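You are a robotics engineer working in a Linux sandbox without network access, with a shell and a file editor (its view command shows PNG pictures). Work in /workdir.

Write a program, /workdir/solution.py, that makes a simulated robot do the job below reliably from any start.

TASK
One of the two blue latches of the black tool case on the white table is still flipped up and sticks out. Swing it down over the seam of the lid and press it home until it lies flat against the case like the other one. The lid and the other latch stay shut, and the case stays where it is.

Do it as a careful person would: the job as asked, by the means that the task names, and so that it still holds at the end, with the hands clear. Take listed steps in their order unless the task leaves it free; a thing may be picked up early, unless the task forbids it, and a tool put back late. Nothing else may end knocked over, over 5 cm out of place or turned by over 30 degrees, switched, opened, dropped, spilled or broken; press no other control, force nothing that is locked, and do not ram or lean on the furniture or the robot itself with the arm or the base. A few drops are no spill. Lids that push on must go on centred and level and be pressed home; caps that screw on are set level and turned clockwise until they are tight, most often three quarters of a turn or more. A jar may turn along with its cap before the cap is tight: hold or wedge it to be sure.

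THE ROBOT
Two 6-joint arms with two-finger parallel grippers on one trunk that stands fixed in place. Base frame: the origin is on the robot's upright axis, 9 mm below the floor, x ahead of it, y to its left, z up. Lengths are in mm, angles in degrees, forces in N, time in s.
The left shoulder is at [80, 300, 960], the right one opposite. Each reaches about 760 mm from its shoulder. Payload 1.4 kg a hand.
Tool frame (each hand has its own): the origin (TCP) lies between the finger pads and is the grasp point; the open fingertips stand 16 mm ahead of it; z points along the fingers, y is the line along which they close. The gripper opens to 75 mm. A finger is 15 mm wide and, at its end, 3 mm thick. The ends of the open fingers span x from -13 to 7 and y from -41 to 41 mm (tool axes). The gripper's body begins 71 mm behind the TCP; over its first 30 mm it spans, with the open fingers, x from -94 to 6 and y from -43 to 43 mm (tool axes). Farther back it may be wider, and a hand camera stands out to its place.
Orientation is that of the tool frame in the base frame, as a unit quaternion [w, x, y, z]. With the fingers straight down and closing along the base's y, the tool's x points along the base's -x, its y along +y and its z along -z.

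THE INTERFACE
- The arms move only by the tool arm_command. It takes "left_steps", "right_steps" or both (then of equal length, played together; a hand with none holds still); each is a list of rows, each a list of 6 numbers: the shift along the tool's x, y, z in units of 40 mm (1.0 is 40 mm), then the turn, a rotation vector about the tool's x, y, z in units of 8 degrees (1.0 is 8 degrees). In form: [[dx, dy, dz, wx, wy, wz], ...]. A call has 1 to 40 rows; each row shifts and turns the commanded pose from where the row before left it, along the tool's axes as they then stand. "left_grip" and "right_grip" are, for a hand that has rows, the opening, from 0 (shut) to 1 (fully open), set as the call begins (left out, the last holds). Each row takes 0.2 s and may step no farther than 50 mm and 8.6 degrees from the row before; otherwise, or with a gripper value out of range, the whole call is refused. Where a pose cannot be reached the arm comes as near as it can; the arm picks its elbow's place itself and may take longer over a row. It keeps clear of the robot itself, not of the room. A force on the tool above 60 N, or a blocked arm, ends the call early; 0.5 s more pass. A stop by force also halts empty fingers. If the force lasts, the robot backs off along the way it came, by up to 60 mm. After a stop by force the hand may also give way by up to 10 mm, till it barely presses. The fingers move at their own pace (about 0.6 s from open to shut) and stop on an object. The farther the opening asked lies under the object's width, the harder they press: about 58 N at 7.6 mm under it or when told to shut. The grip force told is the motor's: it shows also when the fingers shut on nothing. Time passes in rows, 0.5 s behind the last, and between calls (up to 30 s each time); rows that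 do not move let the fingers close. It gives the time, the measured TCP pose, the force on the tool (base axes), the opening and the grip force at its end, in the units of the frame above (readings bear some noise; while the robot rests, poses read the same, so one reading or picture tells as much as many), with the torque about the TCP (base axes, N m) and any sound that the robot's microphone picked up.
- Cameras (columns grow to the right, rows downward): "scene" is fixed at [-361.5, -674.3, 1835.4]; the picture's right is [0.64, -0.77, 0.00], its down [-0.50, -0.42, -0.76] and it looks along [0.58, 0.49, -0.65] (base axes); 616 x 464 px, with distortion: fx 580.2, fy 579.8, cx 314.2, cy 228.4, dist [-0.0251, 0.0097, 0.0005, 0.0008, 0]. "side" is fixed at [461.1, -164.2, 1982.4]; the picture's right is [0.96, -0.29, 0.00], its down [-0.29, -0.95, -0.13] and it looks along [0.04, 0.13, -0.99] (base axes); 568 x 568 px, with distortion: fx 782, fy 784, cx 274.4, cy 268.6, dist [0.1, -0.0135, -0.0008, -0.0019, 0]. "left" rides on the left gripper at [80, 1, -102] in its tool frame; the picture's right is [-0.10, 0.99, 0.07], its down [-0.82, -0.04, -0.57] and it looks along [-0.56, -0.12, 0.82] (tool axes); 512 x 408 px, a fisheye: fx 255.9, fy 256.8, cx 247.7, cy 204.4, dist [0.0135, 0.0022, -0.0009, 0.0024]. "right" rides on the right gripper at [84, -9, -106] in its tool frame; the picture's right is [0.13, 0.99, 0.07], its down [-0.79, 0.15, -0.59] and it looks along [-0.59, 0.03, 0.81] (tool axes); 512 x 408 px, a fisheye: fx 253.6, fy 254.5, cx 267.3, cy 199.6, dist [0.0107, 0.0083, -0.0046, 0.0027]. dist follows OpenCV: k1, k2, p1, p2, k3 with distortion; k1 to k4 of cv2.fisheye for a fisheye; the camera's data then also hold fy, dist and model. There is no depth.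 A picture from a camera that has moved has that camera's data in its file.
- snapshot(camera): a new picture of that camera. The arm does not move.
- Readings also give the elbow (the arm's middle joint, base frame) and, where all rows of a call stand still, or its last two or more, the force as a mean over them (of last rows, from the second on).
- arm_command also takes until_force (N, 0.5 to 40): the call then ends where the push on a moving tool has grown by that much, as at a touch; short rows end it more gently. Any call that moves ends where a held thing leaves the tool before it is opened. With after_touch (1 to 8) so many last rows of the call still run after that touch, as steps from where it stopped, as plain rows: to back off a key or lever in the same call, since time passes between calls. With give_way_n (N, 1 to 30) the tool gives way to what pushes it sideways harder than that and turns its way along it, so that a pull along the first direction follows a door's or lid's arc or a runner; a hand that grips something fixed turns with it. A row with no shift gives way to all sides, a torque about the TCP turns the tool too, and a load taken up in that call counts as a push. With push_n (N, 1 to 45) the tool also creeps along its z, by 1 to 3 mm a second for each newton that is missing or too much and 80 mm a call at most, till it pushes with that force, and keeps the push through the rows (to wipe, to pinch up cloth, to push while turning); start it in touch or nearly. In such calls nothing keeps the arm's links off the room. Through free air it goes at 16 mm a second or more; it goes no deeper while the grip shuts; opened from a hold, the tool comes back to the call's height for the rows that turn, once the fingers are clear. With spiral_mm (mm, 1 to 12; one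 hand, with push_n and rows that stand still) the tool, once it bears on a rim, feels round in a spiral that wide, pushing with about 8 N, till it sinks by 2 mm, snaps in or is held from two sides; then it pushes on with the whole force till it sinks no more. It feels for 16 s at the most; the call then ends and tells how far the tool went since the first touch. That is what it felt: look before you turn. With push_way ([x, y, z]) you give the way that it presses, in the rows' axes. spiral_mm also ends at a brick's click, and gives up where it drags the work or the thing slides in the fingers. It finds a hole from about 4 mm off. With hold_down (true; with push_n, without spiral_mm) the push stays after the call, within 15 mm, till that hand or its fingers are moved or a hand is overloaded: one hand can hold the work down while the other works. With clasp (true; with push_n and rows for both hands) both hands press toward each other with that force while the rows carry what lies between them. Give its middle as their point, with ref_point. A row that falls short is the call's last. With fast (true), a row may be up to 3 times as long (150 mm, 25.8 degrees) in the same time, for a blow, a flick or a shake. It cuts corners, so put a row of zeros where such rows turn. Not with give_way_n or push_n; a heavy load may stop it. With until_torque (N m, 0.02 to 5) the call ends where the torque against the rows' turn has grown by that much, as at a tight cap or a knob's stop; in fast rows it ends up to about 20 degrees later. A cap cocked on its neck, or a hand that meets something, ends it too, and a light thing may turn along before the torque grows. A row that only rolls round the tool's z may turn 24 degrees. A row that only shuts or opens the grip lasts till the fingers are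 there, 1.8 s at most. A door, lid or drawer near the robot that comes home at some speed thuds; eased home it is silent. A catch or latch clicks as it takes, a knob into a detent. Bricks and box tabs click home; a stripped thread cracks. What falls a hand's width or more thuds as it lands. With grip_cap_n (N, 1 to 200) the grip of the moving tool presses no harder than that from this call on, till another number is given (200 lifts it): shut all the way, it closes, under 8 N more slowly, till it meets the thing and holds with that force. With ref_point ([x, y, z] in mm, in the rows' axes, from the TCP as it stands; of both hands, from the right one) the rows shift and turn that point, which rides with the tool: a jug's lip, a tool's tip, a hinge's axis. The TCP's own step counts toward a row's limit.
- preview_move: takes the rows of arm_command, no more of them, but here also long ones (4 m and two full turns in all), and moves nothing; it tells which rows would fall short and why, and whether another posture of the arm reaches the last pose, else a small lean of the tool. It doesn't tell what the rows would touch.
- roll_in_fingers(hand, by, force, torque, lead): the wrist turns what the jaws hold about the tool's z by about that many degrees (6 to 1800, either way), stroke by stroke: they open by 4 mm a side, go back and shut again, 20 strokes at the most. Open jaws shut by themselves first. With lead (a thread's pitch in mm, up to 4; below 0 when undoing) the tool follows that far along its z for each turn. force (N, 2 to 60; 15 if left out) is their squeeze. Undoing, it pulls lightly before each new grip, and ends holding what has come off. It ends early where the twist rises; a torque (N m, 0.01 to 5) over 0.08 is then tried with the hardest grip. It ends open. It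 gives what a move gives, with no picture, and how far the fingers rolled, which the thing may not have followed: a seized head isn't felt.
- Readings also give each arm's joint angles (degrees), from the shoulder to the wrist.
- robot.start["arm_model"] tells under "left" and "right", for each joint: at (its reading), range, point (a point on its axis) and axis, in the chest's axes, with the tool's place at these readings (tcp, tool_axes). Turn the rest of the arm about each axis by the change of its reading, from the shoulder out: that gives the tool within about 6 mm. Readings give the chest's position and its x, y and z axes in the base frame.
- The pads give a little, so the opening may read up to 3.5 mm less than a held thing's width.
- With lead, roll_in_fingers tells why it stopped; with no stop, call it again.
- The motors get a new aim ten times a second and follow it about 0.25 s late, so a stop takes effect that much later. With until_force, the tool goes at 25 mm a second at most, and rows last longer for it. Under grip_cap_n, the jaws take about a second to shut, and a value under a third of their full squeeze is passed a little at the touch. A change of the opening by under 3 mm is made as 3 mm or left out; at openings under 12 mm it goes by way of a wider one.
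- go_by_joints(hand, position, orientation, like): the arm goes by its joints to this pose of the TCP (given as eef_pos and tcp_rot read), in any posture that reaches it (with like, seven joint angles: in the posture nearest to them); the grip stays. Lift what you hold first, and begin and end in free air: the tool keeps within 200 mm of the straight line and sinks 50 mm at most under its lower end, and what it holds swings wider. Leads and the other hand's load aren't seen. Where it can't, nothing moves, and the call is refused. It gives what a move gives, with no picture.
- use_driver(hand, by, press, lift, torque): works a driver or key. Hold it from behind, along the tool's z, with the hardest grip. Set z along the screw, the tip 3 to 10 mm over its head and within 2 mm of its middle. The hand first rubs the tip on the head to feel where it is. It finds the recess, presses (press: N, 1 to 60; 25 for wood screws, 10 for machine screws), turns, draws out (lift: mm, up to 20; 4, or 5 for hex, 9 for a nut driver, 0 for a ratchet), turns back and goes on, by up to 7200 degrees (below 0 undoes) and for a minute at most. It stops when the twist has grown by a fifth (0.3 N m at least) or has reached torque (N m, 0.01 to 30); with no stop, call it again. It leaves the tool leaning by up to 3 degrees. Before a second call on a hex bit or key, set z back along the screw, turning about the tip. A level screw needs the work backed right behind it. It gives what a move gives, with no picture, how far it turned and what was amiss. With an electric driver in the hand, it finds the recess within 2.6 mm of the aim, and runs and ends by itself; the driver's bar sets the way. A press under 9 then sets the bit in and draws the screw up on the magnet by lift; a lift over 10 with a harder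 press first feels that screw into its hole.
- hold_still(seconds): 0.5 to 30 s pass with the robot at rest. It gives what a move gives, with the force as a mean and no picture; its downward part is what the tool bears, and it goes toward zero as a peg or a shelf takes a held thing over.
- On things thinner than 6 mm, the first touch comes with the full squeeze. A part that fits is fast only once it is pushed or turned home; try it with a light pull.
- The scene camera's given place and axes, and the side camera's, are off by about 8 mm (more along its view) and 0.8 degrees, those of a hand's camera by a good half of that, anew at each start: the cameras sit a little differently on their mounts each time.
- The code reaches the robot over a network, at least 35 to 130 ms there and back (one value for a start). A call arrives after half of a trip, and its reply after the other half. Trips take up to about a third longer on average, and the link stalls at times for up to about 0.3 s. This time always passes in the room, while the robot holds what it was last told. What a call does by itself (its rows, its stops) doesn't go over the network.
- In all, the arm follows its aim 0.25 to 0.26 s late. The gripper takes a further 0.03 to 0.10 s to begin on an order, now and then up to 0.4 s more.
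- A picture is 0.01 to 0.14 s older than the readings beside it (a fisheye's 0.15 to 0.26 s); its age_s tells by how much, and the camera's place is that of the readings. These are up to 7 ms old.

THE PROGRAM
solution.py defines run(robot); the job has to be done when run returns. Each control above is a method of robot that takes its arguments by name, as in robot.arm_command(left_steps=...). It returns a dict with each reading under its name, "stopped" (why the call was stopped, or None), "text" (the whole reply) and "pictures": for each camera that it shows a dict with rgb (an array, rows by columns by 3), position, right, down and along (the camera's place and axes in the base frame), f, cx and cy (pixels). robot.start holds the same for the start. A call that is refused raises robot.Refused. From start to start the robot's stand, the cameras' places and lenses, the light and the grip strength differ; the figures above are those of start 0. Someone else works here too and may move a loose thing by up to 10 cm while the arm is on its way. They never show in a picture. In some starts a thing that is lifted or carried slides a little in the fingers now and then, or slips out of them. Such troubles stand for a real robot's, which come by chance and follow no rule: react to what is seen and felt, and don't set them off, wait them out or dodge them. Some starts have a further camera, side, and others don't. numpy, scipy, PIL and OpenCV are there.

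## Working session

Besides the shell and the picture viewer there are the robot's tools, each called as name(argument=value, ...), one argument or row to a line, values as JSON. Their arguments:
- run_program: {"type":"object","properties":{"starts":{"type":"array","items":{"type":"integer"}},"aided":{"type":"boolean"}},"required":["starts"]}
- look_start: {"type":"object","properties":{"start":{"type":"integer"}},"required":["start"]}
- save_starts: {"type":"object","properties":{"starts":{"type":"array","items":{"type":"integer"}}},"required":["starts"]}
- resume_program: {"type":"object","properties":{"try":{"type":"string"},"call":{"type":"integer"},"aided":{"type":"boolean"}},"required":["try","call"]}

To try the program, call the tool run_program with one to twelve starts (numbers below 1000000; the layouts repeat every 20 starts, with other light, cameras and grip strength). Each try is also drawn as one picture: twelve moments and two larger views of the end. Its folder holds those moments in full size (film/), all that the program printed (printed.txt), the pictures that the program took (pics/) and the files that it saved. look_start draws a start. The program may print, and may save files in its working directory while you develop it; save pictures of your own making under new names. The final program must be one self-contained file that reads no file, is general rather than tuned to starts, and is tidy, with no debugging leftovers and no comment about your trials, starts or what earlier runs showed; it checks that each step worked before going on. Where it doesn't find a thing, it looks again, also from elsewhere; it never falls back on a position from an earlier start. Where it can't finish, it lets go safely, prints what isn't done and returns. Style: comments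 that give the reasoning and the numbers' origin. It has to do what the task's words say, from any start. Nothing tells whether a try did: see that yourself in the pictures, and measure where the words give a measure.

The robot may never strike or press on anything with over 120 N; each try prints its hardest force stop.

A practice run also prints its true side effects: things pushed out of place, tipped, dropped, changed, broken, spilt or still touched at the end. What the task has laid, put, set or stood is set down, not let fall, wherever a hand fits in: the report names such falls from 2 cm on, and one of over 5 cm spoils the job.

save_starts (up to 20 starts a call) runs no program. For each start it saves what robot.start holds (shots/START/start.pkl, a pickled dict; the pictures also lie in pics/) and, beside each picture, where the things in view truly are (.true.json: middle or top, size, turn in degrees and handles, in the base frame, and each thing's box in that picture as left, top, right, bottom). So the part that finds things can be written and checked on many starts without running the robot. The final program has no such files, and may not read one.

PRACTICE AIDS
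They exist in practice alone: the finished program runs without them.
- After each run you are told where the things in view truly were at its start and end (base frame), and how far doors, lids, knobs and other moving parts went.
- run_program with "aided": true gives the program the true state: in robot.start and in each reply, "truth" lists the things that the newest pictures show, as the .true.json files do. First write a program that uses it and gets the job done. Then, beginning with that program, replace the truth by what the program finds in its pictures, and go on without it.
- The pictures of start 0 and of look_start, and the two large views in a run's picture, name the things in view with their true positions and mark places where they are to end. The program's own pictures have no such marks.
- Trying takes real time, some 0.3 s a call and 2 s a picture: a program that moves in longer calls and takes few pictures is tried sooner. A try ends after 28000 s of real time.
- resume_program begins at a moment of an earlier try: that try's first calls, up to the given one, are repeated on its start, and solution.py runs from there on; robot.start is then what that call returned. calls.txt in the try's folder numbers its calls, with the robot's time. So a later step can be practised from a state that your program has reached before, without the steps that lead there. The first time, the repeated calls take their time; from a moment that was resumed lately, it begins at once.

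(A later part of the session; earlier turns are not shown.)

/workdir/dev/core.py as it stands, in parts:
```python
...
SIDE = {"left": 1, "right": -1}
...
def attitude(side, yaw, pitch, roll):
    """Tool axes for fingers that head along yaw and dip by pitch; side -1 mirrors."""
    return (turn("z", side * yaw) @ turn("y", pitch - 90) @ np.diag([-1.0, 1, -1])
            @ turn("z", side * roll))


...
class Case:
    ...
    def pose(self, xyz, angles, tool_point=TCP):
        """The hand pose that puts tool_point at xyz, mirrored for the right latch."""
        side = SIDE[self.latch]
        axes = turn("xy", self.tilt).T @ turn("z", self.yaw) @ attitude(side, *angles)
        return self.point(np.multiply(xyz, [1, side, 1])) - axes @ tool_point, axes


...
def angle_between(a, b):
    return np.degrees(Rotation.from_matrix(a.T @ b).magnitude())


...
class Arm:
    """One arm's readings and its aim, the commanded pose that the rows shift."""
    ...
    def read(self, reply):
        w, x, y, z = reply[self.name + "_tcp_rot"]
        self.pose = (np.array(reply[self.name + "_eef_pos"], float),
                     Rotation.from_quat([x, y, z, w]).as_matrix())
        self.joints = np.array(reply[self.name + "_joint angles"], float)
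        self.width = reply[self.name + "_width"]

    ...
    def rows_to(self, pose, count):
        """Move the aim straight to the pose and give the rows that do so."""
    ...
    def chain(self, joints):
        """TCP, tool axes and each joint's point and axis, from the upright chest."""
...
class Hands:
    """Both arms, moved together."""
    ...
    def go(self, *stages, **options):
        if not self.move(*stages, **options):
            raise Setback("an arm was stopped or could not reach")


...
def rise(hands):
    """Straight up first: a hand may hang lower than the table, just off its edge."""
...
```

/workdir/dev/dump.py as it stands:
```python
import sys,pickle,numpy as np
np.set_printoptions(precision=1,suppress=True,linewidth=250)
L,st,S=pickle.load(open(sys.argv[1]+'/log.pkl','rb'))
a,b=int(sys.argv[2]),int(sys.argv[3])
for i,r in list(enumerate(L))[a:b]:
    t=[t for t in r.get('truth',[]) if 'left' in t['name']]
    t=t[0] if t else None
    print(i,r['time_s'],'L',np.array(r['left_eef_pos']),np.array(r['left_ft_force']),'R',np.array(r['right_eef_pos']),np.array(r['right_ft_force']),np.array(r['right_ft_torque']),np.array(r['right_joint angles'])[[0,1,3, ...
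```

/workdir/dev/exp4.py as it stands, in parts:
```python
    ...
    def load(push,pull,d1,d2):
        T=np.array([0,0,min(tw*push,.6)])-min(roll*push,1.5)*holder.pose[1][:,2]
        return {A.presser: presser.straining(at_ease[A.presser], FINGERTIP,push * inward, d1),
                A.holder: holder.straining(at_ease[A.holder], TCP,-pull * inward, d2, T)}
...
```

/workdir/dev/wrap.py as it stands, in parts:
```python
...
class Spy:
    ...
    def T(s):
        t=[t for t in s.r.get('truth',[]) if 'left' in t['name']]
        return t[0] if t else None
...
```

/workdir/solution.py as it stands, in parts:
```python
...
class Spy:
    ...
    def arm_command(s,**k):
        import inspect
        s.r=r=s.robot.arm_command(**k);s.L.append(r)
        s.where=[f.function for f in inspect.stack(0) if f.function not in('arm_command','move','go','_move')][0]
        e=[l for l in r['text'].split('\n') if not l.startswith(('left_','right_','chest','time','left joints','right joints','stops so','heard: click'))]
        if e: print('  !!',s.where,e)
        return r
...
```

run_program(
  starts=[44,45,46,47,48,49,50,51,38,36],
  aided=true,
)

```text
start 44: the program ran to its end; ended at 57 s after 39 calls; force stops 0; side effects: none; picture: runs/020_start44/film.png
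truly, at the start (base frame, mm): tool case left latch middle [596.0, 19.0, 966.0], turned to 80.0 degrees (shut 0.0, open 80.0)
truly, at the end (base frame, mm): tool case left latch middle [619.0, 14.0, 941.0], turned to -0.0 degrees (shut 0.0, open 80.0); tool case right latch middle [602.0, -226.0, 941.0], turned to -0.0 degrees (shut 0.0, open 80.0); tool case lid middle [769.0, -118.0, 976.0], turned to -0.0 degrees (shut 0.0, open 60.0); tool case middle [748.0, -116.0, 918.0], turned -94.0 degrees
truly, parts that move: tool case left latch turns from 0 (shut) to 80 (open) degrees: 80 at the start, -0 to 80 on the way, -0 at the end; tool case right latch turns from 0 (shut) to 80 (open) degrees: -0 at the start, -0 to -0 on the way, -0 at the end; tool case lid turns from 0 (shut) to 60 (open) degrees: -0 at the start, -0 to -0 on the way, -0 at the end
found left [-11.1   7.4  -5.8] yaw -1.7 ang 82.0 tilt [1.1 1. ] mis 0.51
cam [-0.3  4.  -1.9]
cam [-0.9 -0.3  6.8]
   23 [ 6  4 -8] [-21  -1  22] [ -9   5 -10] [19 -1  9] 14.1 [23 10] case [0. 0. 0.] click
   26 [  6   5 -14] [-24   1  22] [ -9   5 -10] [14 -1  9] 14.1 [24  8] case [0. 0. 0.] 
   30 [  7   4 -13] [-30   2  22] [ -9   6 -10] [22 -2  6] 14.1 [24  7] case [0. 0. 0.] 
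   34 [  8   4 -13] [-36   3  22] [-10   7 -10] [24 -2  4] 14.1 [24  5] case [0. 0. 0.] 
   38 [15  2 -3] [-40   4  12] [-8  6 -9] [28 -1  2] 14.1 [13  3] case [ 3.  -2.  -0.6] 
the catch did not click [-0.  -1.  -4.  -0.6]

start 45: the program ran to its end; ended at 56 s after 39 calls; force stops 0; side effects: none; picture: runs/020_start45/film.png
truly, at the start (base frame, mm): tool case left latch middle [596.0, 55.0, 966.0], turned to 80.0 degrees (shut 0.0, open 80.0); tool case right latch middle [642.0, -182.0, 941.0], turned to -0.0 degrees (shut 0.0, open 80.0)
truly, at the end (base frame, mm): tool case left latch middle [583.0, 84.0, 941.0], turned to -0.0 degrees (shut 0.0, open 80.0); tool case right latch middle [617.0, -153.0, 941.0], turned to -0.0 degrees (shut 0.0, open 80.0); tool case lid middle [757.0, -12.0, 976.0], turned to -0.0 degrees (shut 0.0, open 60.0); tool case middle [737.0, -15.0, 918.0], turned -82.0 degrees
truly, parts that move: tool case left latch turns from 0 (shut) to 80 (open) degrees: 80 at the start, -0 to 80 on the way, -0 at the end; tool case right latch turns from 0 (shut) to 80 (open) degrees: -0 at the start, -0 to -0 on the way, -0 at the end; tool case lid turns from 0 (shut) to 60 (open) degrees: -0 at the start, -0 to -0 on the way, -0 at the end
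found left [-1.1  7.  -0.3] yaw 5.8 ang 77.8 tilt [1.1 0.5] mis 0.58
cam [-1.5  5.1  5.4]
cam [-0.8  1.9 -0. ]
   23 [  4  11 -16] [-19  -2  22] [ -8   5 -11] [14  1  8] 14.0 [23 10] case [0. 0. 0.] click
   26 [  5  10 -17] [-24  -3  24] [ -8   6 -10] [17  1  8] 14.0 [24  8] case [0. 0. 0.] 
   30 [  7  11 -16] [-28  -2  25] [-8  6 -9] [22  2  3] 14.0 [24  5] case [0. 0. 0.] 
   34 [  8  12 -15] [-38  -2  23] [-8  7 -9] [24  4  2] 14.0 [23  3] case [0. 0. 0.] 
   38 [111 103 108] [-6  2  1] [-49  38  -3] [ 6 -2  8] 15.2 [0 1] case [-45.  29.   0.] 
the fingertip or the case began to slide [ -0.  -37.   28.    2.9]

start 46: the program ran to its end; ended at 53 s after 39 calls; force stops 0; side effects: none; picture: runs/020_start46/film.png
truly, at the start (base frame, mm): tool case left latch middle [598.0, 27.0, 972.0], turned to 80.0 degrees (shut 0.0, open 80.0)
truly, at the end (base frame, mm): tool case left latch middle [627.0, 29.0, 948.0], turned to -0.0 degrees (shut 0.0, open 80.0); tool case right latch middle [589.0, -208.0, 948.0], turned to -0.0 degrees (shut 0.0, open 80.0); tool case lid middle [765.0, -115.0, 982.0], turned to -0.0 degrees (shut 0.0, open 60.0); tool case middle [744.0, -111.0, 924.0], turned -99.0 degrees
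truly, parts that move: tool case left latch turns from 0 (shut) to 80 (open) degrees: 80 at the start, -0 to 80 on the way, -0 at the end; tool case right latch turns from 0 (shut) to 80 (open) degrees: -0 at the start, -0 to -0 on the way, -0 at the end; tool case lid turns from 0 (shut) to 60 (open) degrees: -0 at the start, -0 to -0 on the way, -0 at the end
found left [ -4.2 -12.7  20.3] yaw -4.8 ang 77.0 tilt [ 2.  -0.3] mis 0.43
cam [-0.8  2.8  5.4]
cam [ 6.3  3.5 -5.9]
   23 [  5   4 -16] [-19   1  22] [-10   5  -9] [17 -2  9] 14.0 [23  9] case [ 0. -1.  0.] click
   26 [  6   5 -19] [-22   1  24] [-11   6  -9] [18 -3  8] 14.0 [24  8] case [ 0. -1.  0.] 
   30 [  7   5 -18] [-28   2  24] [-11   6  -9] [22 -1  6] 14.0 [24  6] case [1. 0. 0.] 
   34 [ 13   9 -17] [-29   2  22] [-11   7  -8] [24 -3  3] 15.0 [24  3] case [ 7. -2. -4.] 
   38 [41 34 -9] [-25   2  21] [-12  12  -6] [22 -2  0] 18.5 [23  2] case [ 28.  -10.  -16.5] 
the fingertip or the case began to slide [-0.   6.   2.  -5.7]

start 47: the program ran to its end; ended at 51 s after 39 calls; force stops 1, the hardest at 129 N; side effects: none; picture: runs/020_start47/film.png
truly, at the start (base frame, mm): tool case left latch middle [572.0, 37.0, 974.0], turned to 80.0 degrees (shut 0.0, open 80.0); tool case right latch middle [602.0, -202.0, 950.0], turned to -0.0 degrees (shut 0.0, open 80.0)
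truly, at the end (base frame, mm): tool case left latch middle [600.0, 19.0, 950.0], turned to 0.0 degrees (shut 0.0, open 80.0); tool case right latch middle [594.0, -221.0, 950.0], turned to -0.0 degrees (shut 0.0, open 80.0); tool case lid middle [756.0, -105.0, 984.0], turned to -0.0 degrees (shut 0.0, open 60.0); tool case middle [735.0, -104.0, 926.0], turned -91.0 degrees
truly, parts that move: tool case left latch turns from 0 (shut) to 80 (open) degrees: 80 at the start, -0 to 80 on the way, 0 at the end; tool case right latch turns from 0 (shut) to 80 (open) degrees: -0 at the start, -0 to -0 on the way, -0 at the end; tool case lid turns from 0 (shut) to 60 (open) degrees: -0 at the start, -0 to -0 on the way, -0 at the end
found left [15.4 -5.  -7.3] yaw -1.8 ang 80.3 tilt [0.  1.2] mis 0.50
cam [-2.6  2.5  9.2]
cam [ 1.1 -1.1 -6.2]
   14 [ 4  5 -6] [-13  -1  12] [-6  4 -5] [11  1  7] 13.8 [14  7] case [ 0. -1.  0.] click
   23 [  5   5 -15] [-22  -1  20] [ -9   5 -10] [17  0  8] 13.9 [23 10] case [ 0.  -1.  -0.6] 
   26 [  7   5 -15] [-26   1  22] [ -8   6 -10] [20  0  7] 14.0 [24  8] case [ 1.  -1.  -0.6] 
   30 [  8   5 -15] [-28   0  23] [-8  7 -9] [24  0  4] 14.0 [24  6] case [ 2.   0.  -0.6] 
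   34 [ 13   5 -14] [-29   0  22] [-8  7 -8] [27  1  2] 14.3 [24  4] case [ 7.  -1.  -2.9] 
  !! press_home ['stopped in row 3 (left hand): the force on the tool passed its limit at 129 N (the readings are from after the stop); the commanded pose is now the measured one']
an arm was stopped or could not reach [  0.    4.  -19.   -2.9]

start 48: the program ran to its end; ended at 56 s after 39 calls; force stops 0; side effects: none; picture: runs/020_start48/film.png
truly, at the start (base frame, mm): tool case left latch middle [587.0, 123.0, 968.0], turned to 80.0 degrees (shut 0.0, open 80.0); tool case right latch middle [636.0, -113.0, 943.0], turned to -0.0 degrees (shut 0.0, open 80.0)
truly, at the end (base frame, mm): tool case left latch middle [611.0, 123.0, 943.0], turned to -0.0 degrees (shut 0.0, open 80.0); tool case right latch middle [635.0, -116.0, 943.0], turned to -0.0 degrees (shut 0.0, open 80.0); tool case lid middle [781.0, 20.0, 977.0], turned to -0.0 degrees (shut 0.0, open 60.0); tool case middle [760.0, 18.0, 920.0], turned -84.0 degrees
truly, parts that move: tool case left latch turns from 0 (shut) to 80 (open) degrees: 80 at the start, -0 to 80 on the way, -0 at the end; tool case right latch turns from 0 (shut) to 80 (open) degrees: -0 at the start, -0 to -0 on the way, -0 at the end; tool case lid turns from 0 (shut) to 60 (open) degrees: -0 at the start, -0 to -0 on the way, -0 at the end
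found left [-17.7  -8.5  25.1] yaw 6.3 ang 77.1 tilt [-0.3  1.3] mis 0.46
cam [-7.7  4.5 11.3]
cam [1.4 1.5 1.6]
   8 [ 3  2 -5] [-10  -1   7] [-4  5 -2] [6 1 4] 13.9 [8 4] case [0. 0. 0.] click
   23 [  4   6 -17] [-18  -3  22] [-10   7 -10] [13  0  9] 13.9 [23 10] case [0. 0. 0.] 
   26 [  5   7 -18] [-22  -2  25] [-10   7 -10] [21  2  9] 14.1 [24  8] case [0. 0. 0.] 
   30 [  5   6 -17] [-28  -1  25] [-10   8  -9] [20  0  7] 14.1 [24  6] case [0. 0. 0.] 
   34 [  6   6 -16] [-30  -3  24] [-11   9  -9] [24  2  5] 14.1 [24  4] case [0. 0. 0.] 
   38 [ 8  2 -6] [-34  -4  19] [-11  10  -7] [28  3  2] 14.1 [17  2] case [1. 0. 0.] 
the catch did not click [-0. -1. -2.  0.]

start 49: the program ran to its end; ended at 52 s after 39 calls; force stops 0; side effects: none; picture: runs/020_start49/film.png
truly, at the start (base frame, mm): tool case left latch middle [619.0, 5.0, 964.0], turned to 80.0 degrees (shut 0.0, open 80.0); tool case right latch middle [618.0, -236.0, 939.0], turned to -0.0 degrees (shut 0.0, open 80.0)
truly, at the end (base frame, mm): tool case left latch middle [637.0, 8.0, 939.0], turned to -0.0 degrees (shut 0.0, open 80.0); tool case right latch middle [612.0, -231.0, 939.0], turned to -0.0 degrees (shut 0.0, open 80.0); tool case lid middle [783.0, -128.0, 974.0], turned to -0.0 degrees (shut 0.0, open 60.0); tool case middle [762.0, -126.0, 916.0], turned -96.0 degrees
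truly, parts that move: tool case left latch turns from 0 (shut) to 80 (open) degrees: 80 at the start, -0 to 80 on the way, -0 at the end; tool case right latch turns from 0 (shut) to 80 (open) degrees: -0 at the start, -0 to -0 on the way, -0 at the end; tool case lid turns from 0 (shut) to 60 (open) degrees: -0 at the start, -0 to -0 on the way, -0 at the end
found left [-12.2 -13.3  11.7] yaw -8.9 ang 78.0 tilt [-3.7  0.6] mis 0.51
cam [1.8 3.1 3.5]
cam [ 1.7  2.7 -2.3]
   14 [  3   5 -10] [-11   0  13] [-6  6 -6] [10  0  6] 13.9 [14  7] case [0. 0. 0.] click
   23 [  3   3 -14] [-18   1  23] [-10   8 -11] [15 -3  8] 14.0 [23 10] case [0. 0. 0.] 
   26 [  3   4 -18] [-23   1  23] [-10   9 -11] [17 -3  7] 14.0 [24  9] case [0. 0. 0.] 
   30 [  5   1 -19] [-30   3  24] [-10  10 -10] [24 -3  5] 14.0 [24  7] case [0. 0. 0.] 
   34 [  5   1 -18] [-33   3  24] [-11  11  -9] [24 -2  3] 14.0 [24  5] case [0. 0. 0.] 
   38 [ 10  -9 -16] [-37   1  17] [-12  13  -8] [28 -2  0] 14.2 [19  3] case [ 0.   2.  -0.6] 
the catch did not click [-0.  -6.   6.  -0.6]

start 50: the program ran to its end; ended at 55 s after 39 calls; force stops 0; side effects: none; picture: runs/020_start50/film.png
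truly, at the start (base frame, mm): tool case left latch middle [585.0, -4.0, 969.0], turned to 80.0 degrees (shut 0.0, open 80.0); tool case right latch middle [593.0, -245.0, 945.0], turned to -0.0 degrees (shut 0.0, open 80.0)
truly, at the end (base frame, mm): tool case left latch middle [611.0, -9.0, 945.0], turned to -0.0 degrees (shut 0.0, open 80.0); tool case right latch middle [591.0, -248.0, 945.0], turned to -0.0 degrees (shut 0.0, open 80.0); tool case lid middle [759.0, -142.0, 979.0], turned to -0.0 degrees (shut 0.0, open 60.0); tool case middle [739.0, -140.0, 921.0], turned -95.0 degrees
truly, parts that move: tool case left latch turns from 0 (shut) to 80 (open) degrees: 80 at the start, -0 to 80 on the way, -0 at the end; tool case right latch turns from 0 (shut) to 80 (open) degrees: -0 at the start, -0 to -0 on the way, -0 at the end; tool case lid turns from 0 (shut) to 60 (open) degrees: -0 at the start, -0 to -0 on the way, -0 at the end
found left [ 5.4 -0.9  4.5] yaw -4.3 ang 78.5 tilt [ 0.5 -1.1] mis 0.33
cam [ 0.5 -1.5 -1.9]
cam [-4.7 -0.7  8.2]
   20 [  5   5 -10] [-18   0  19] [ -8   4 -10] [16  0  9] 13.9 [20 10] case [0. 0. 0.] click
   23 [  5   6 -16] [-20   0  23] [ -8   5 -10] [18 -1  9] 13.9 [23 10] case [0. 0. 0.] 
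   26 [  6   5 -17] [-23   1  24] [ -9   5 -10] [18  0  5] 13.9 [24  8] case [0. 0. 0.] 
   30 [  7   6 -17] [-34   4  25] [-9  6 -9] [24  0  5] 13.9 [24  6] case [0. 0. 0.] 
   34 [  8   7 -16] [-35   3  23] [-9  6 -9] [24  0  3] 13.9 [24  3] case [1. 0. 0.] 
   38 [15  5 -4] [-41   5  11] [-7  5 -8] [29  0  0] 14.1 [13  2] case [ 5.  -2.  -1.1] 
the fingertip or the case began to slide [-0.   3.  -3.  -1.1]

start 51: the program ran to its end; ended at 52 s after 39 calls; force stops 0; side effects: none; picture: runs/020_start51/film.png
truly, at the start (base frame, mm): tool case left latch middle [616.0, 62.0, 977.0], turned to 80.0 degrees (shut 0.0, open 80.0); tool case right latch middle [641.0, -178.0, 953.0], turned to -0.0 degrees (shut 0.0, open 80.0)
truly, at the end (base frame, mm): tool case left latch middle [646.0, 50.0, 953.0], turned to -0.0 degrees (shut 0.0, open 80.0); tool case right latch middle [633.0, -189.0, 953.0], turned to -0.0 degrees (shut 0.0, open 80.0); tool case lid middle [798.0, -78.0, 987.0], turned to -0.0 degrees (shut 0.0, open 60.0); tool case middle [777.0, -77.0, 929.0], turned -93.0 degrees
truly, parts that move: tool case left latch turns from 0 (shut) to 80 (open) degrees: 80 at the start, -0 to 80 on the way, -0 at the end; tool case right latch turns from 0 (shut) to 80 (open) degrees: -0 at the start, -0 to -0 on the way, -0 at the end; tool case lid turns from 0 (shut) to 60 (open) degrees: -0 at the start, -0 to -0 on the way, -0 at the end
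found left [ -1.6   4.4 -17.3] yaw -0.6 ang 81.2 tilt [ 0.5 -1.3] mis 0.65
cam [-6.8 -3.3  4. ]
cam [-2.6 -0.9  2.6]
   17 [ 5  7 -7] [-18   1  15] [-6  5 -8] [14  0  8] 13.8 [17  8] case [1. 0. 0.] click
   23 [  5   6 -14] [-22  -1  22] [ -9   6 -12] [15 -1  9] 13.8 [23 10] case [1. 0. 0.] 
   26 [  7   3 -14] [-27   0  23] [ -8   6 -10] [17 -1  6] 13.8 [24  8] case [1. 0. 0.] 
   30 [  8   3 -14] [-31   0  24] [ -9   7 -11] [21  0  4] 13.8 [24  7] case [2. 0. 0.] 
   34 [ 10   3 -14] [-37   1  22] [ -8   8 -10] [23 -1  2] 14.0 [24  5] case [ 3.   0.  -0.6] 
  !! press_home ['stopped in row 11 (right hand): the arm was blocked; the commanded pose is now the measured one']
an arm was stopped or could not reach [ -0.   7. -12.  -4.]

start 38: the program ran to its end; ended at 49 s after 38 calls; force stops 0; side effects: none; picture: runs/020_start38/film.png
truly, at the start (base frame, mm): tool case left latch middle [577.0, 7.0, 976.0], turned to 80.0 degrees (shut 0.0, open 80.0); tool case right latch middle [591.0, -234.0, 952.0], turned to -0.0 degrees (shut 0.0, open 80.0)
truly, at the end (base frame, mm): tool case left latch middle [608.0, 0.0, 952.0], turned to -0.0 degrees (shut 0.0, open 80.0); tool case right latch middle [583.0, -239.0, 952.0], turned to -0.0 degrees (shut 0.0, open 80.0); tool case lid middle [753.0, -136.0, 986.0], turned to -0.0 degrees (shut 0.0, open 60.0); tool case middle [733.0, -134.0, 928.0], turned -96.0 degrees
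truly, parts that move: tool case left latch turns from 0 (shut) to 80 (open) degrees: 80 at the start, -0 to 80 on the way, -0 at the end; tool case right latch turns from 0 (shut) to 80 (open) degrees: -0 at the start, -0 to -0 on the way, -0 at the end; tool case lid turns from 0 (shut) to 60 (open) degrees: -0 at the start, -0 to -0 on the way, -0 at the end
found left [ -1.1  -7.6 -10.4] yaw -4.5 ang 81.0 tilt [-0.9 -0.3] mis 0.59
cam [-0.7  1.8 -0.5]
cam [-3.6 -2.1  3.1]
   23 [  5   6 -13] [-21   0  21] [ -9   3 -10] [17 -3 11] 14.1 [23 10] case [0. 0. 0.] click
   26 [  6   6 -15] [-25   1  23] [ -9   3 -10] [20 -1  8] 14.1 [24  8] case [0. 0. 0.] 
   30 [ 10   5 -15] [-30   3  22] [-8  4 -9] [25 -1  6] 14.4 [24  7] case [ 4.   0.  -1.7] 
  !! press_home ['stopped in row 3 (left hand): the arm was blocked; the commanded pose is now the measured one']
an arm was stopped or could not reach [-0.   7.  -6.  -3.5]

start 36: the program ran to its end; ended at 53 s after 39 calls; force stops 0; side effects: none; picture: runs/020_start36/film.png
truly, at the start (base frame, mm): tool case left latch middle [600.0, -14.0, 964.0], turned to 80.0 degrees (shut 0.0, open 80.0); tool case right latch middle [604.0, -255.0, 939.0], turned to -0.0 degrees (shut 0.0, open 80.0)
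truly, at the end (base frame, mm): tool case left latch middle [622.0, -18.0, 939.0], turned to -0.0 degrees (shut 0.0, open 80.0); tool case right latch middle [602.0, -257.0, 939.0], turned to -0.0 degrees (shut 0.0, open 80.0); tool case lid middle [770.0, -151.0, 973.0], turned to -0.0 degrees (shut 0.0, open 60.0); tool case middle [749.0, -149.0, 916.0], turned -95.0 degrees
truly, parts that move: tool case left latch turns from 0 (shut) to 80 (open) degrees: 80 at the start, -0 to 80 on the way, -0 at the end; tool case right latch turns from 0 (shut) to 80 (open) degrees: -0 at the start, -0 to -0 on the way, -0 at the end; tool case lid turns from 0 (shut) to 60 (open) degrees: -0 at the start, -0 to -0 on the way, -0 at the end
found left [ -6.6 -16.2  22.7] yaw -7.1 ang 76.2 tilt [-2.6 -0.4] mis 0.41
cam [0.4 4.7 3.2]
cam [-4.7 -1.   0.5]
   23 [  3   7 -15] [-21   3  22] [-10  10 -10] [20  1  7] 14.1 [23 10] case [1. 0. 0.] click
   26 [  3   7 -19] [-24   2  24] [-10  12 -10] [20  0  6] 14.1 [24  8] case [1. 0. 0.] 
   30 [  5   8 -19] [-27   2  24] [-10  13  -9] [20 -2  3] 14.1 [24  7] case [1. 0. 0.] 
   34 [  6   8 -19] [-30   3  25] [-11  14  -8] [26  1  2] 14.1 [24  5] case [1. 0. 0.] 
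   38 [ 9  1 -7] [-42   6  14] [-11  15  -7] [28  0  0] 14.1 [14  3] case [1. 0. 0.] 
the catch did not click [-0. -1. -2.  0.]
```

```bash
cd /workdir && cat > dev/exp6.py <<'E'

def run(robot):
    hands = Hands(robot)
    rise(hands)
    a=hands.arms['left']
    P=(np.array([430.,300,1150]),attitude(1,0,40,0))
    def rep(t): print(t,a.pose[0]-a.aim[0],round(angle_between(a.pose[1],a.aim[1]),1))
    def raw(p,n):
        r=robot.arm_command(left_steps=a.rows_to(p,n)+[[0.]*6]*0);a.read(r)
        print([l for l in r['text'].split('\n') if 'reach' in l or 'stop' in l],r['stopped'])
    hands.go({'left':P});rep('start')
    for far in (330,400):
        raw((P[0]+[far,0,0],P[1]),14);rep('far')
        raw(P,14);rep('back')
E
cat dev/core.py dev/exp6.py > solution.py; echo "np.set_printoptions(precision=1,suppress=True)" >> solution.py
```

```text
(no output)
```

run_program(
  starts=[44],
  aided=true,
)

```text
start 44: the program ran to its end; ended at 16 s after 6 calls; force stops 0; side effects: none; picture: runs/021_start44/film.png
truly, at the start (base frame, mm): tool case left latch middle [596.0, 19.0, 966.0], turned to 80.0 degrees (shut 0.0, open 80.0)
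truly, at the end (base frame, mm): tool case left latch middle [596.0, 19.0, 966.0], turned to 80.0 degrees (shut 0.0, open 80.0)
truly, parts that move: tool case left latch turns from 0 (shut) to 80 (open) degrees: 80 at the start, 80 to 80 on the way, 80 at the end
start [ 0.3  0.  -1.4] 0.5
["left hand out of reach, approached as far as the arm can: row 7 (row 7: the arm can't take that pose from this posture; short by 8.0 mm and 0.0 degrees)"] None
far [-177.3   -0.1   10.9] 1.3
[] None
back [-169.1    0.7    2.3] 0.7
["left hand out of reach, approached as far as the arm can: row 12 (row 12: the arm can't take that pose from this posture; short by 10.0 mm and 0.0 degrees)"] None
far [-243.5    1.8    8.2] 1.4
[] None
back [-238.3    0.1   -3.8] 0.4
```

```bash
cd /workdir && cat > dev/t8.py <<'E'
import sys,pickle,glob,numpy as np
sys.path.insert(0,'dev')
from core import *
np.set_printoptions(precision=1,suppress=True,linewidth=220)
J={}
for d in sorted(glob.glob('runs/019*')+glob.glob('runs/020*')):
    L,st,S=pickle.load(open(d+'/log.pkl','rb'))
    for n in SIDE:
        a=Arm(n,st)
        for r in L:
            if 'aims' not in r: continue
            a.read(r)
            t0,R0=a.chain(a.joints)[:2]
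            aim=r['aims'][n]
            def f(q):
                t,R=a.chain(np.r_[q[:2],0,q[2:]])[:2]
                return np.r_[a.pose[0]+t-t0-aim[0],200*Rotation.from_matrix(aim[1].T@R@R0.T@a.pose[1]).as_rotvec()]
            q=least_squares(f,np.delete(a.joints,2)).x
            J.setdefault((n,r['where']),[]).append(q)
print(st['arm_model']['left'])
for k,v in J.items(): print(k,np.min(v,0),np.max(v,0))
E
python dev/t8.py
```

```text
{'at': [-0.27, 7.77, 0.0, 118.1, 54.87, 89.73, -0.23], 'range': [[-148.0, 173.0], [-88.0, 118.0], [0.0, 0.0], [2.0, 175.0], [-88.0, 88.0], [2.0, 178.0], [-118.0, 118.0]], 'point': [[60.0, 300.0, -40.9], [80.0, 300.1, 0.0], [80.0, 300.1, 0.0], [115.7, 300.2, 261.6], [349.4, 301.4, 166.6], [387.9, 301.6, 92.1], [348.0, 301.2, 57.3]], 'axis': [[0.0, 0.0, -1.0], [-0.0048, 1.0, 0.0], [0.0, 0.0, 0.0], [-0.0048, 1.0, 0.0], [-0.0048, 1.0, 0.0], [0.9999, 0.0048, -0.0129], [0.0129, 0.0047, 0.9999]], 'slides': [False, False, False, False, False, False, False], 'tcp': [302.3, 300.6, -73.1], 'tool_axes': [[-0.9999, -0.0007, 0.0129], [-0.0008, 1.0, -0.0047], [-0.0129, -0.0047, -0.9999]]}
('left', 'rise') [-37.5  -7.6  89.7  14.9  65.9 -37.3] [ 33.5  11.  108.7  88.   90.5  47. ]
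('left', 'find_case') [ 25.9  -3.   89.1  44.6 102.   10.3] [ 26.1  -2.8  89.4  44.9 102.3  10.5]
('left', 'calibrate_cameras') [24.3  5.3 52.8 64.  88.9 -4.2] [44.6 36.2 90.3 76.  93.3 12.4]
('left', 'approach') [  5.9 -13.6  89.5  15.1  62.1  36.2] [ 30.   13.6 111.1  25.9  78.3  47. ]
('left', 'grip_handle') [  5.9 -13.6  90.4  15.8  62.7  36.7] [ 30.1  12.2 111.1  25.4  78.2  47.1]
('left', 'swing_latch') [10.1  7.3 57.4 -9.  68.5 37.8] [ 35.1  52.7 103.6  16.   91.6  54.8]
('left', 'meet_catch') [12.4 27.  53.7 -8.1 78.  43.6] [ 34.8  54.7 100.1  12.   91.2  54.7]
('left', 'press_home') [  6.4  25.1  58.6 -30.4  77.7  40.2] [ 36.   57.2 106.3  13.1 113.7  55.8]
('left', 'retreat') [  3.9 -11.2  59.8 -10.6  63.8  34.2] [ 36.3  51.2 114.9  23.1  92.6  55.4]
('left', 'measure_latch') [ 4.8 -5.1 89.5 15.1 62.  32.3] [ 30.6  13.6 109.9  25.9  79.3  46.6]
('right', 'rise') [-37.6 -21.7  92.5  10.1  85.7 -37.3] [ 30.8   8.  130.8  87.8  96.6 108.8]
('right', 'find_case') [ 25.9  -3.   89.1  44.6 102.   10.3] [ 26.1  -2.8  89.4  44.9 102.3  10.6]
('right', 'calibrate_cameras') [-15.8  -7.3  74.1  62.5  81.8 -32.1] [ 14.2  19.3 107.   73.2  87.7  -8.9]
('right', 'approach') [ 11.6 -18.8  95.6   8.9  89.4 100.6] [ 34.6  11.5 127.2  19.2 105.2 111.5]
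('right', 'grip_handle') [  7.1  -2.1  79.5 -16.8  84.   97.1] [ 32.6  44.7 127.9   8.1  98.1 108.7]
('right', 'swing_latch') [  7.5  19.   80.  -16.1  84.2  97.5] [ 29.4  44.  120.5   2.3  95.4 106.9]
('right', 'meet_catch') [  7.5  19.   80.  -16.1  84.3  97.5] [ 29.4  44.  120.5   2.3  95.4 106.9]
('right', 'press_home') [  7.5  19.   80.3 -16.   66.8  81.9] [ 37.   49.1 124.2  27.   95.4 110.1]
('right', 'retreat') [  6.6 -19.5  80.3 -16.2  83.8  96.9] [ 33.8  44.1 129.4  19.  100.1 110.8]
('right', 'measure_latch') [  1.8 -18.5  79.1   3.3  72.4  97. ] [ 30.8  24.1 126.7  28.4 102.2 110.2]
```

```bash
cd /workdir && python dev/dump.py runs/015_start38 15 26 | cut -c1-260; grep -l "out of reach" runs/*/printed.txt | xargs grep -H "out of reach" | cut -c1-260 | tail -20
```

```text
15 34.2 L [585.7   6.9 937.6] [-17.5   1.5  15.2] R [578.6 -76.1 915.1] [15.5  2.   5.8] [-0.1 -0.  -0.3] [ 18.8  30.4 106.4 -10.2  89.2 102.6] 13.7 (3.5, [604.0, 6.0], 0.05) 
16 35.5 L [586.9   7.4 936.2] [-19.    0.8  19. ] R [577.4 -76.1 913.9] [17.8  0.9  7.7] [ 0.1  0.  -0.3] [ 18.7  30.3 106.5  -9.9  89.  102.6] 13.7 (3.2, [604.0, 6.0], 0.06) 
17 36.7 L [589.1   9.5 931.2] [-22.2   0.9  20.8] R [575.6 -75.8 914. ] [26.6  2.3  6.3] [ 0.1  0.2 -0.5] [ 18.8  30.1 106.8  -9.7  88.8 103.1] 13.7 (-0.0, [605.0, 5.0], 0.09) click
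18 39.8 L [585.8   5.  944.7] [-5.4  2.4  0.4] R [583.2 -79.9 923.1] [-7.2 -1.   0.1] [ 0.6 -0.3 -0.3] [ 18.3  29.8 106.6 -10.9  89.3 105.8] 13.7 (-0.0, [609.0, 0.0], 0.15) 
19 41.6 L [585.8   5.  944.6] [-5.8  1.9  1.2] R [583.2 -80.4 923.4] [ 0.4 -0.6 -0.6] [ 0. -0. -0.] [ 18.2  29.8 106.7 -10.9  89.1 106.2] 35.7 (-0.0, [609.0, 0.0], 0.15) 
20 43.3 L [544.4  30.2 964.3] [ 7.6 -2.8 -1.7] R [542.7 -94.6 958.1] [ 4.5  0.9 -0.5] [ 0.  -0.1  0. ] [ 18.1  17.8 115.6  -8.2  89.  106.1] 35.7 (-0.0, [609.0, 0.0], 0.15) 
21 45.1 L [ 448.3   90.6 1073.8] [-4.9  0.5 -5. ] R [ 467.2  -94.1 1045.7] [ 0.2 -0.1 -2.8] [ 0.1 -0.1  0. ] [ 22.6  -3.8 118.5  10.4  93.  105.5] 35.7 (-0.0, [609.0, 0.0], 0.15) 
22 46.4 L [ 441.6   89.6 1074.8] [3.3 0.1 2.4] R [ 463.   -91.5 1046.8] [4.1 0.6 1.9] [0.  0.  0.1] [ 23.2  -4.5 119.1  10.4  93.4 105.7] 0.0 (-0.0, [609.0, 0.0], 0.15) 
23 49.9 L [ 430.   149.3 1108.6] [-2.3  2.7 -3. ] R [ 433.1 -148.8 1108.1] [-2.2 -1.5 -3.3] [ 0.1 -0.1 -0. ] [ 25.7  -2.6  89.6  43.8 101.5  10.7] 0.0 (-0.0, [609.0, 0.0], 0.15) 
24 53.8 L [ 459.1  104.3 1069.3] [ 0.7 -1.1  1. ] R [ 443.4  -68.8 1046.2] [-1.8 -3.7  0.3] [ 0.  -0.   0.1] [ 33.3  -6.3 121.   11.2 109.4 114.8] 36.1 (-0.0, [609.0, 0.0], 0.15) 
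25 55.3 L [ 459.1  104.3 1069.3] [ 0.8 -0.2  1.7] R [ 502.1  -99.8 1026.6] [-1.2  0.5  0.8] [ 0.   0.1 -0.1] [ 18.9   5.5 110.   15.4  88.2 110.2] 74.9 (-0.0, [609.0, 0.0], 0.15) 
runs/002_start1/printed.txt:left hand out of reach, approached as far as the arm can: row 6 (row 6: joint 4 at its end (1 is at the shoulder); short by 17.0 mm and 0.0 degrees)
runs/002_start1/printed.txt:chest axes: [[1.0, 0.0, 0.0], [0.0, 1.0, 0.0], [0.0, 0.0, 1.0]] dict_keys(['stopped', 'text', 'time_s', 'left_eef_pos', 'left_tcp_rot', 'left_ft_force', 'left_ft_torque', 'left_width', 'left_grip_force', 'left_joint angles', 'left_e
runs/004_start1/printed.txt:r 7.7 p [ 658.7  -23.9 1035.2] err [-6.9  1.9  4.7] [ 0.4 -0.3 -0.1] F [-5.  -1.2 -1.1]  ['right hand out of reach, approached as far as the arm can: row 4 (row 4: the arm is stretched; short by 6.0 mm and 0.0 degrees)']
runs/015_start38/printed.txt:  !! retreat ["right hand out of reach, approached as far as the arm can: row 1 (row 1: the arm can't take that pose from this posture; short by 0.0 mm and 3.0 degrees)"]
runs/017_start29/printed.txt:  !! approach ['right hand out of reach, approached as far as the arm can: row 15 (row 15: joint 6 at its end (1 is at the shoulder); short by 6.0 mm and 4.0 degrees)']
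runs/021_start44/printed.txt:["left hand out of reach, approached as far as the arm can: row 7 (row 7: the arm can't take that pose from this posture; short by 8.0 mm and 0.0 degrees)"] None
runs/021_start44/printed.txt:["left hand out of reach, approached as far as the arm can: row 12 (row 12: the arm can't take that pose from this posture; short by 10.0 mm and 0.0 degrees)"] None
```

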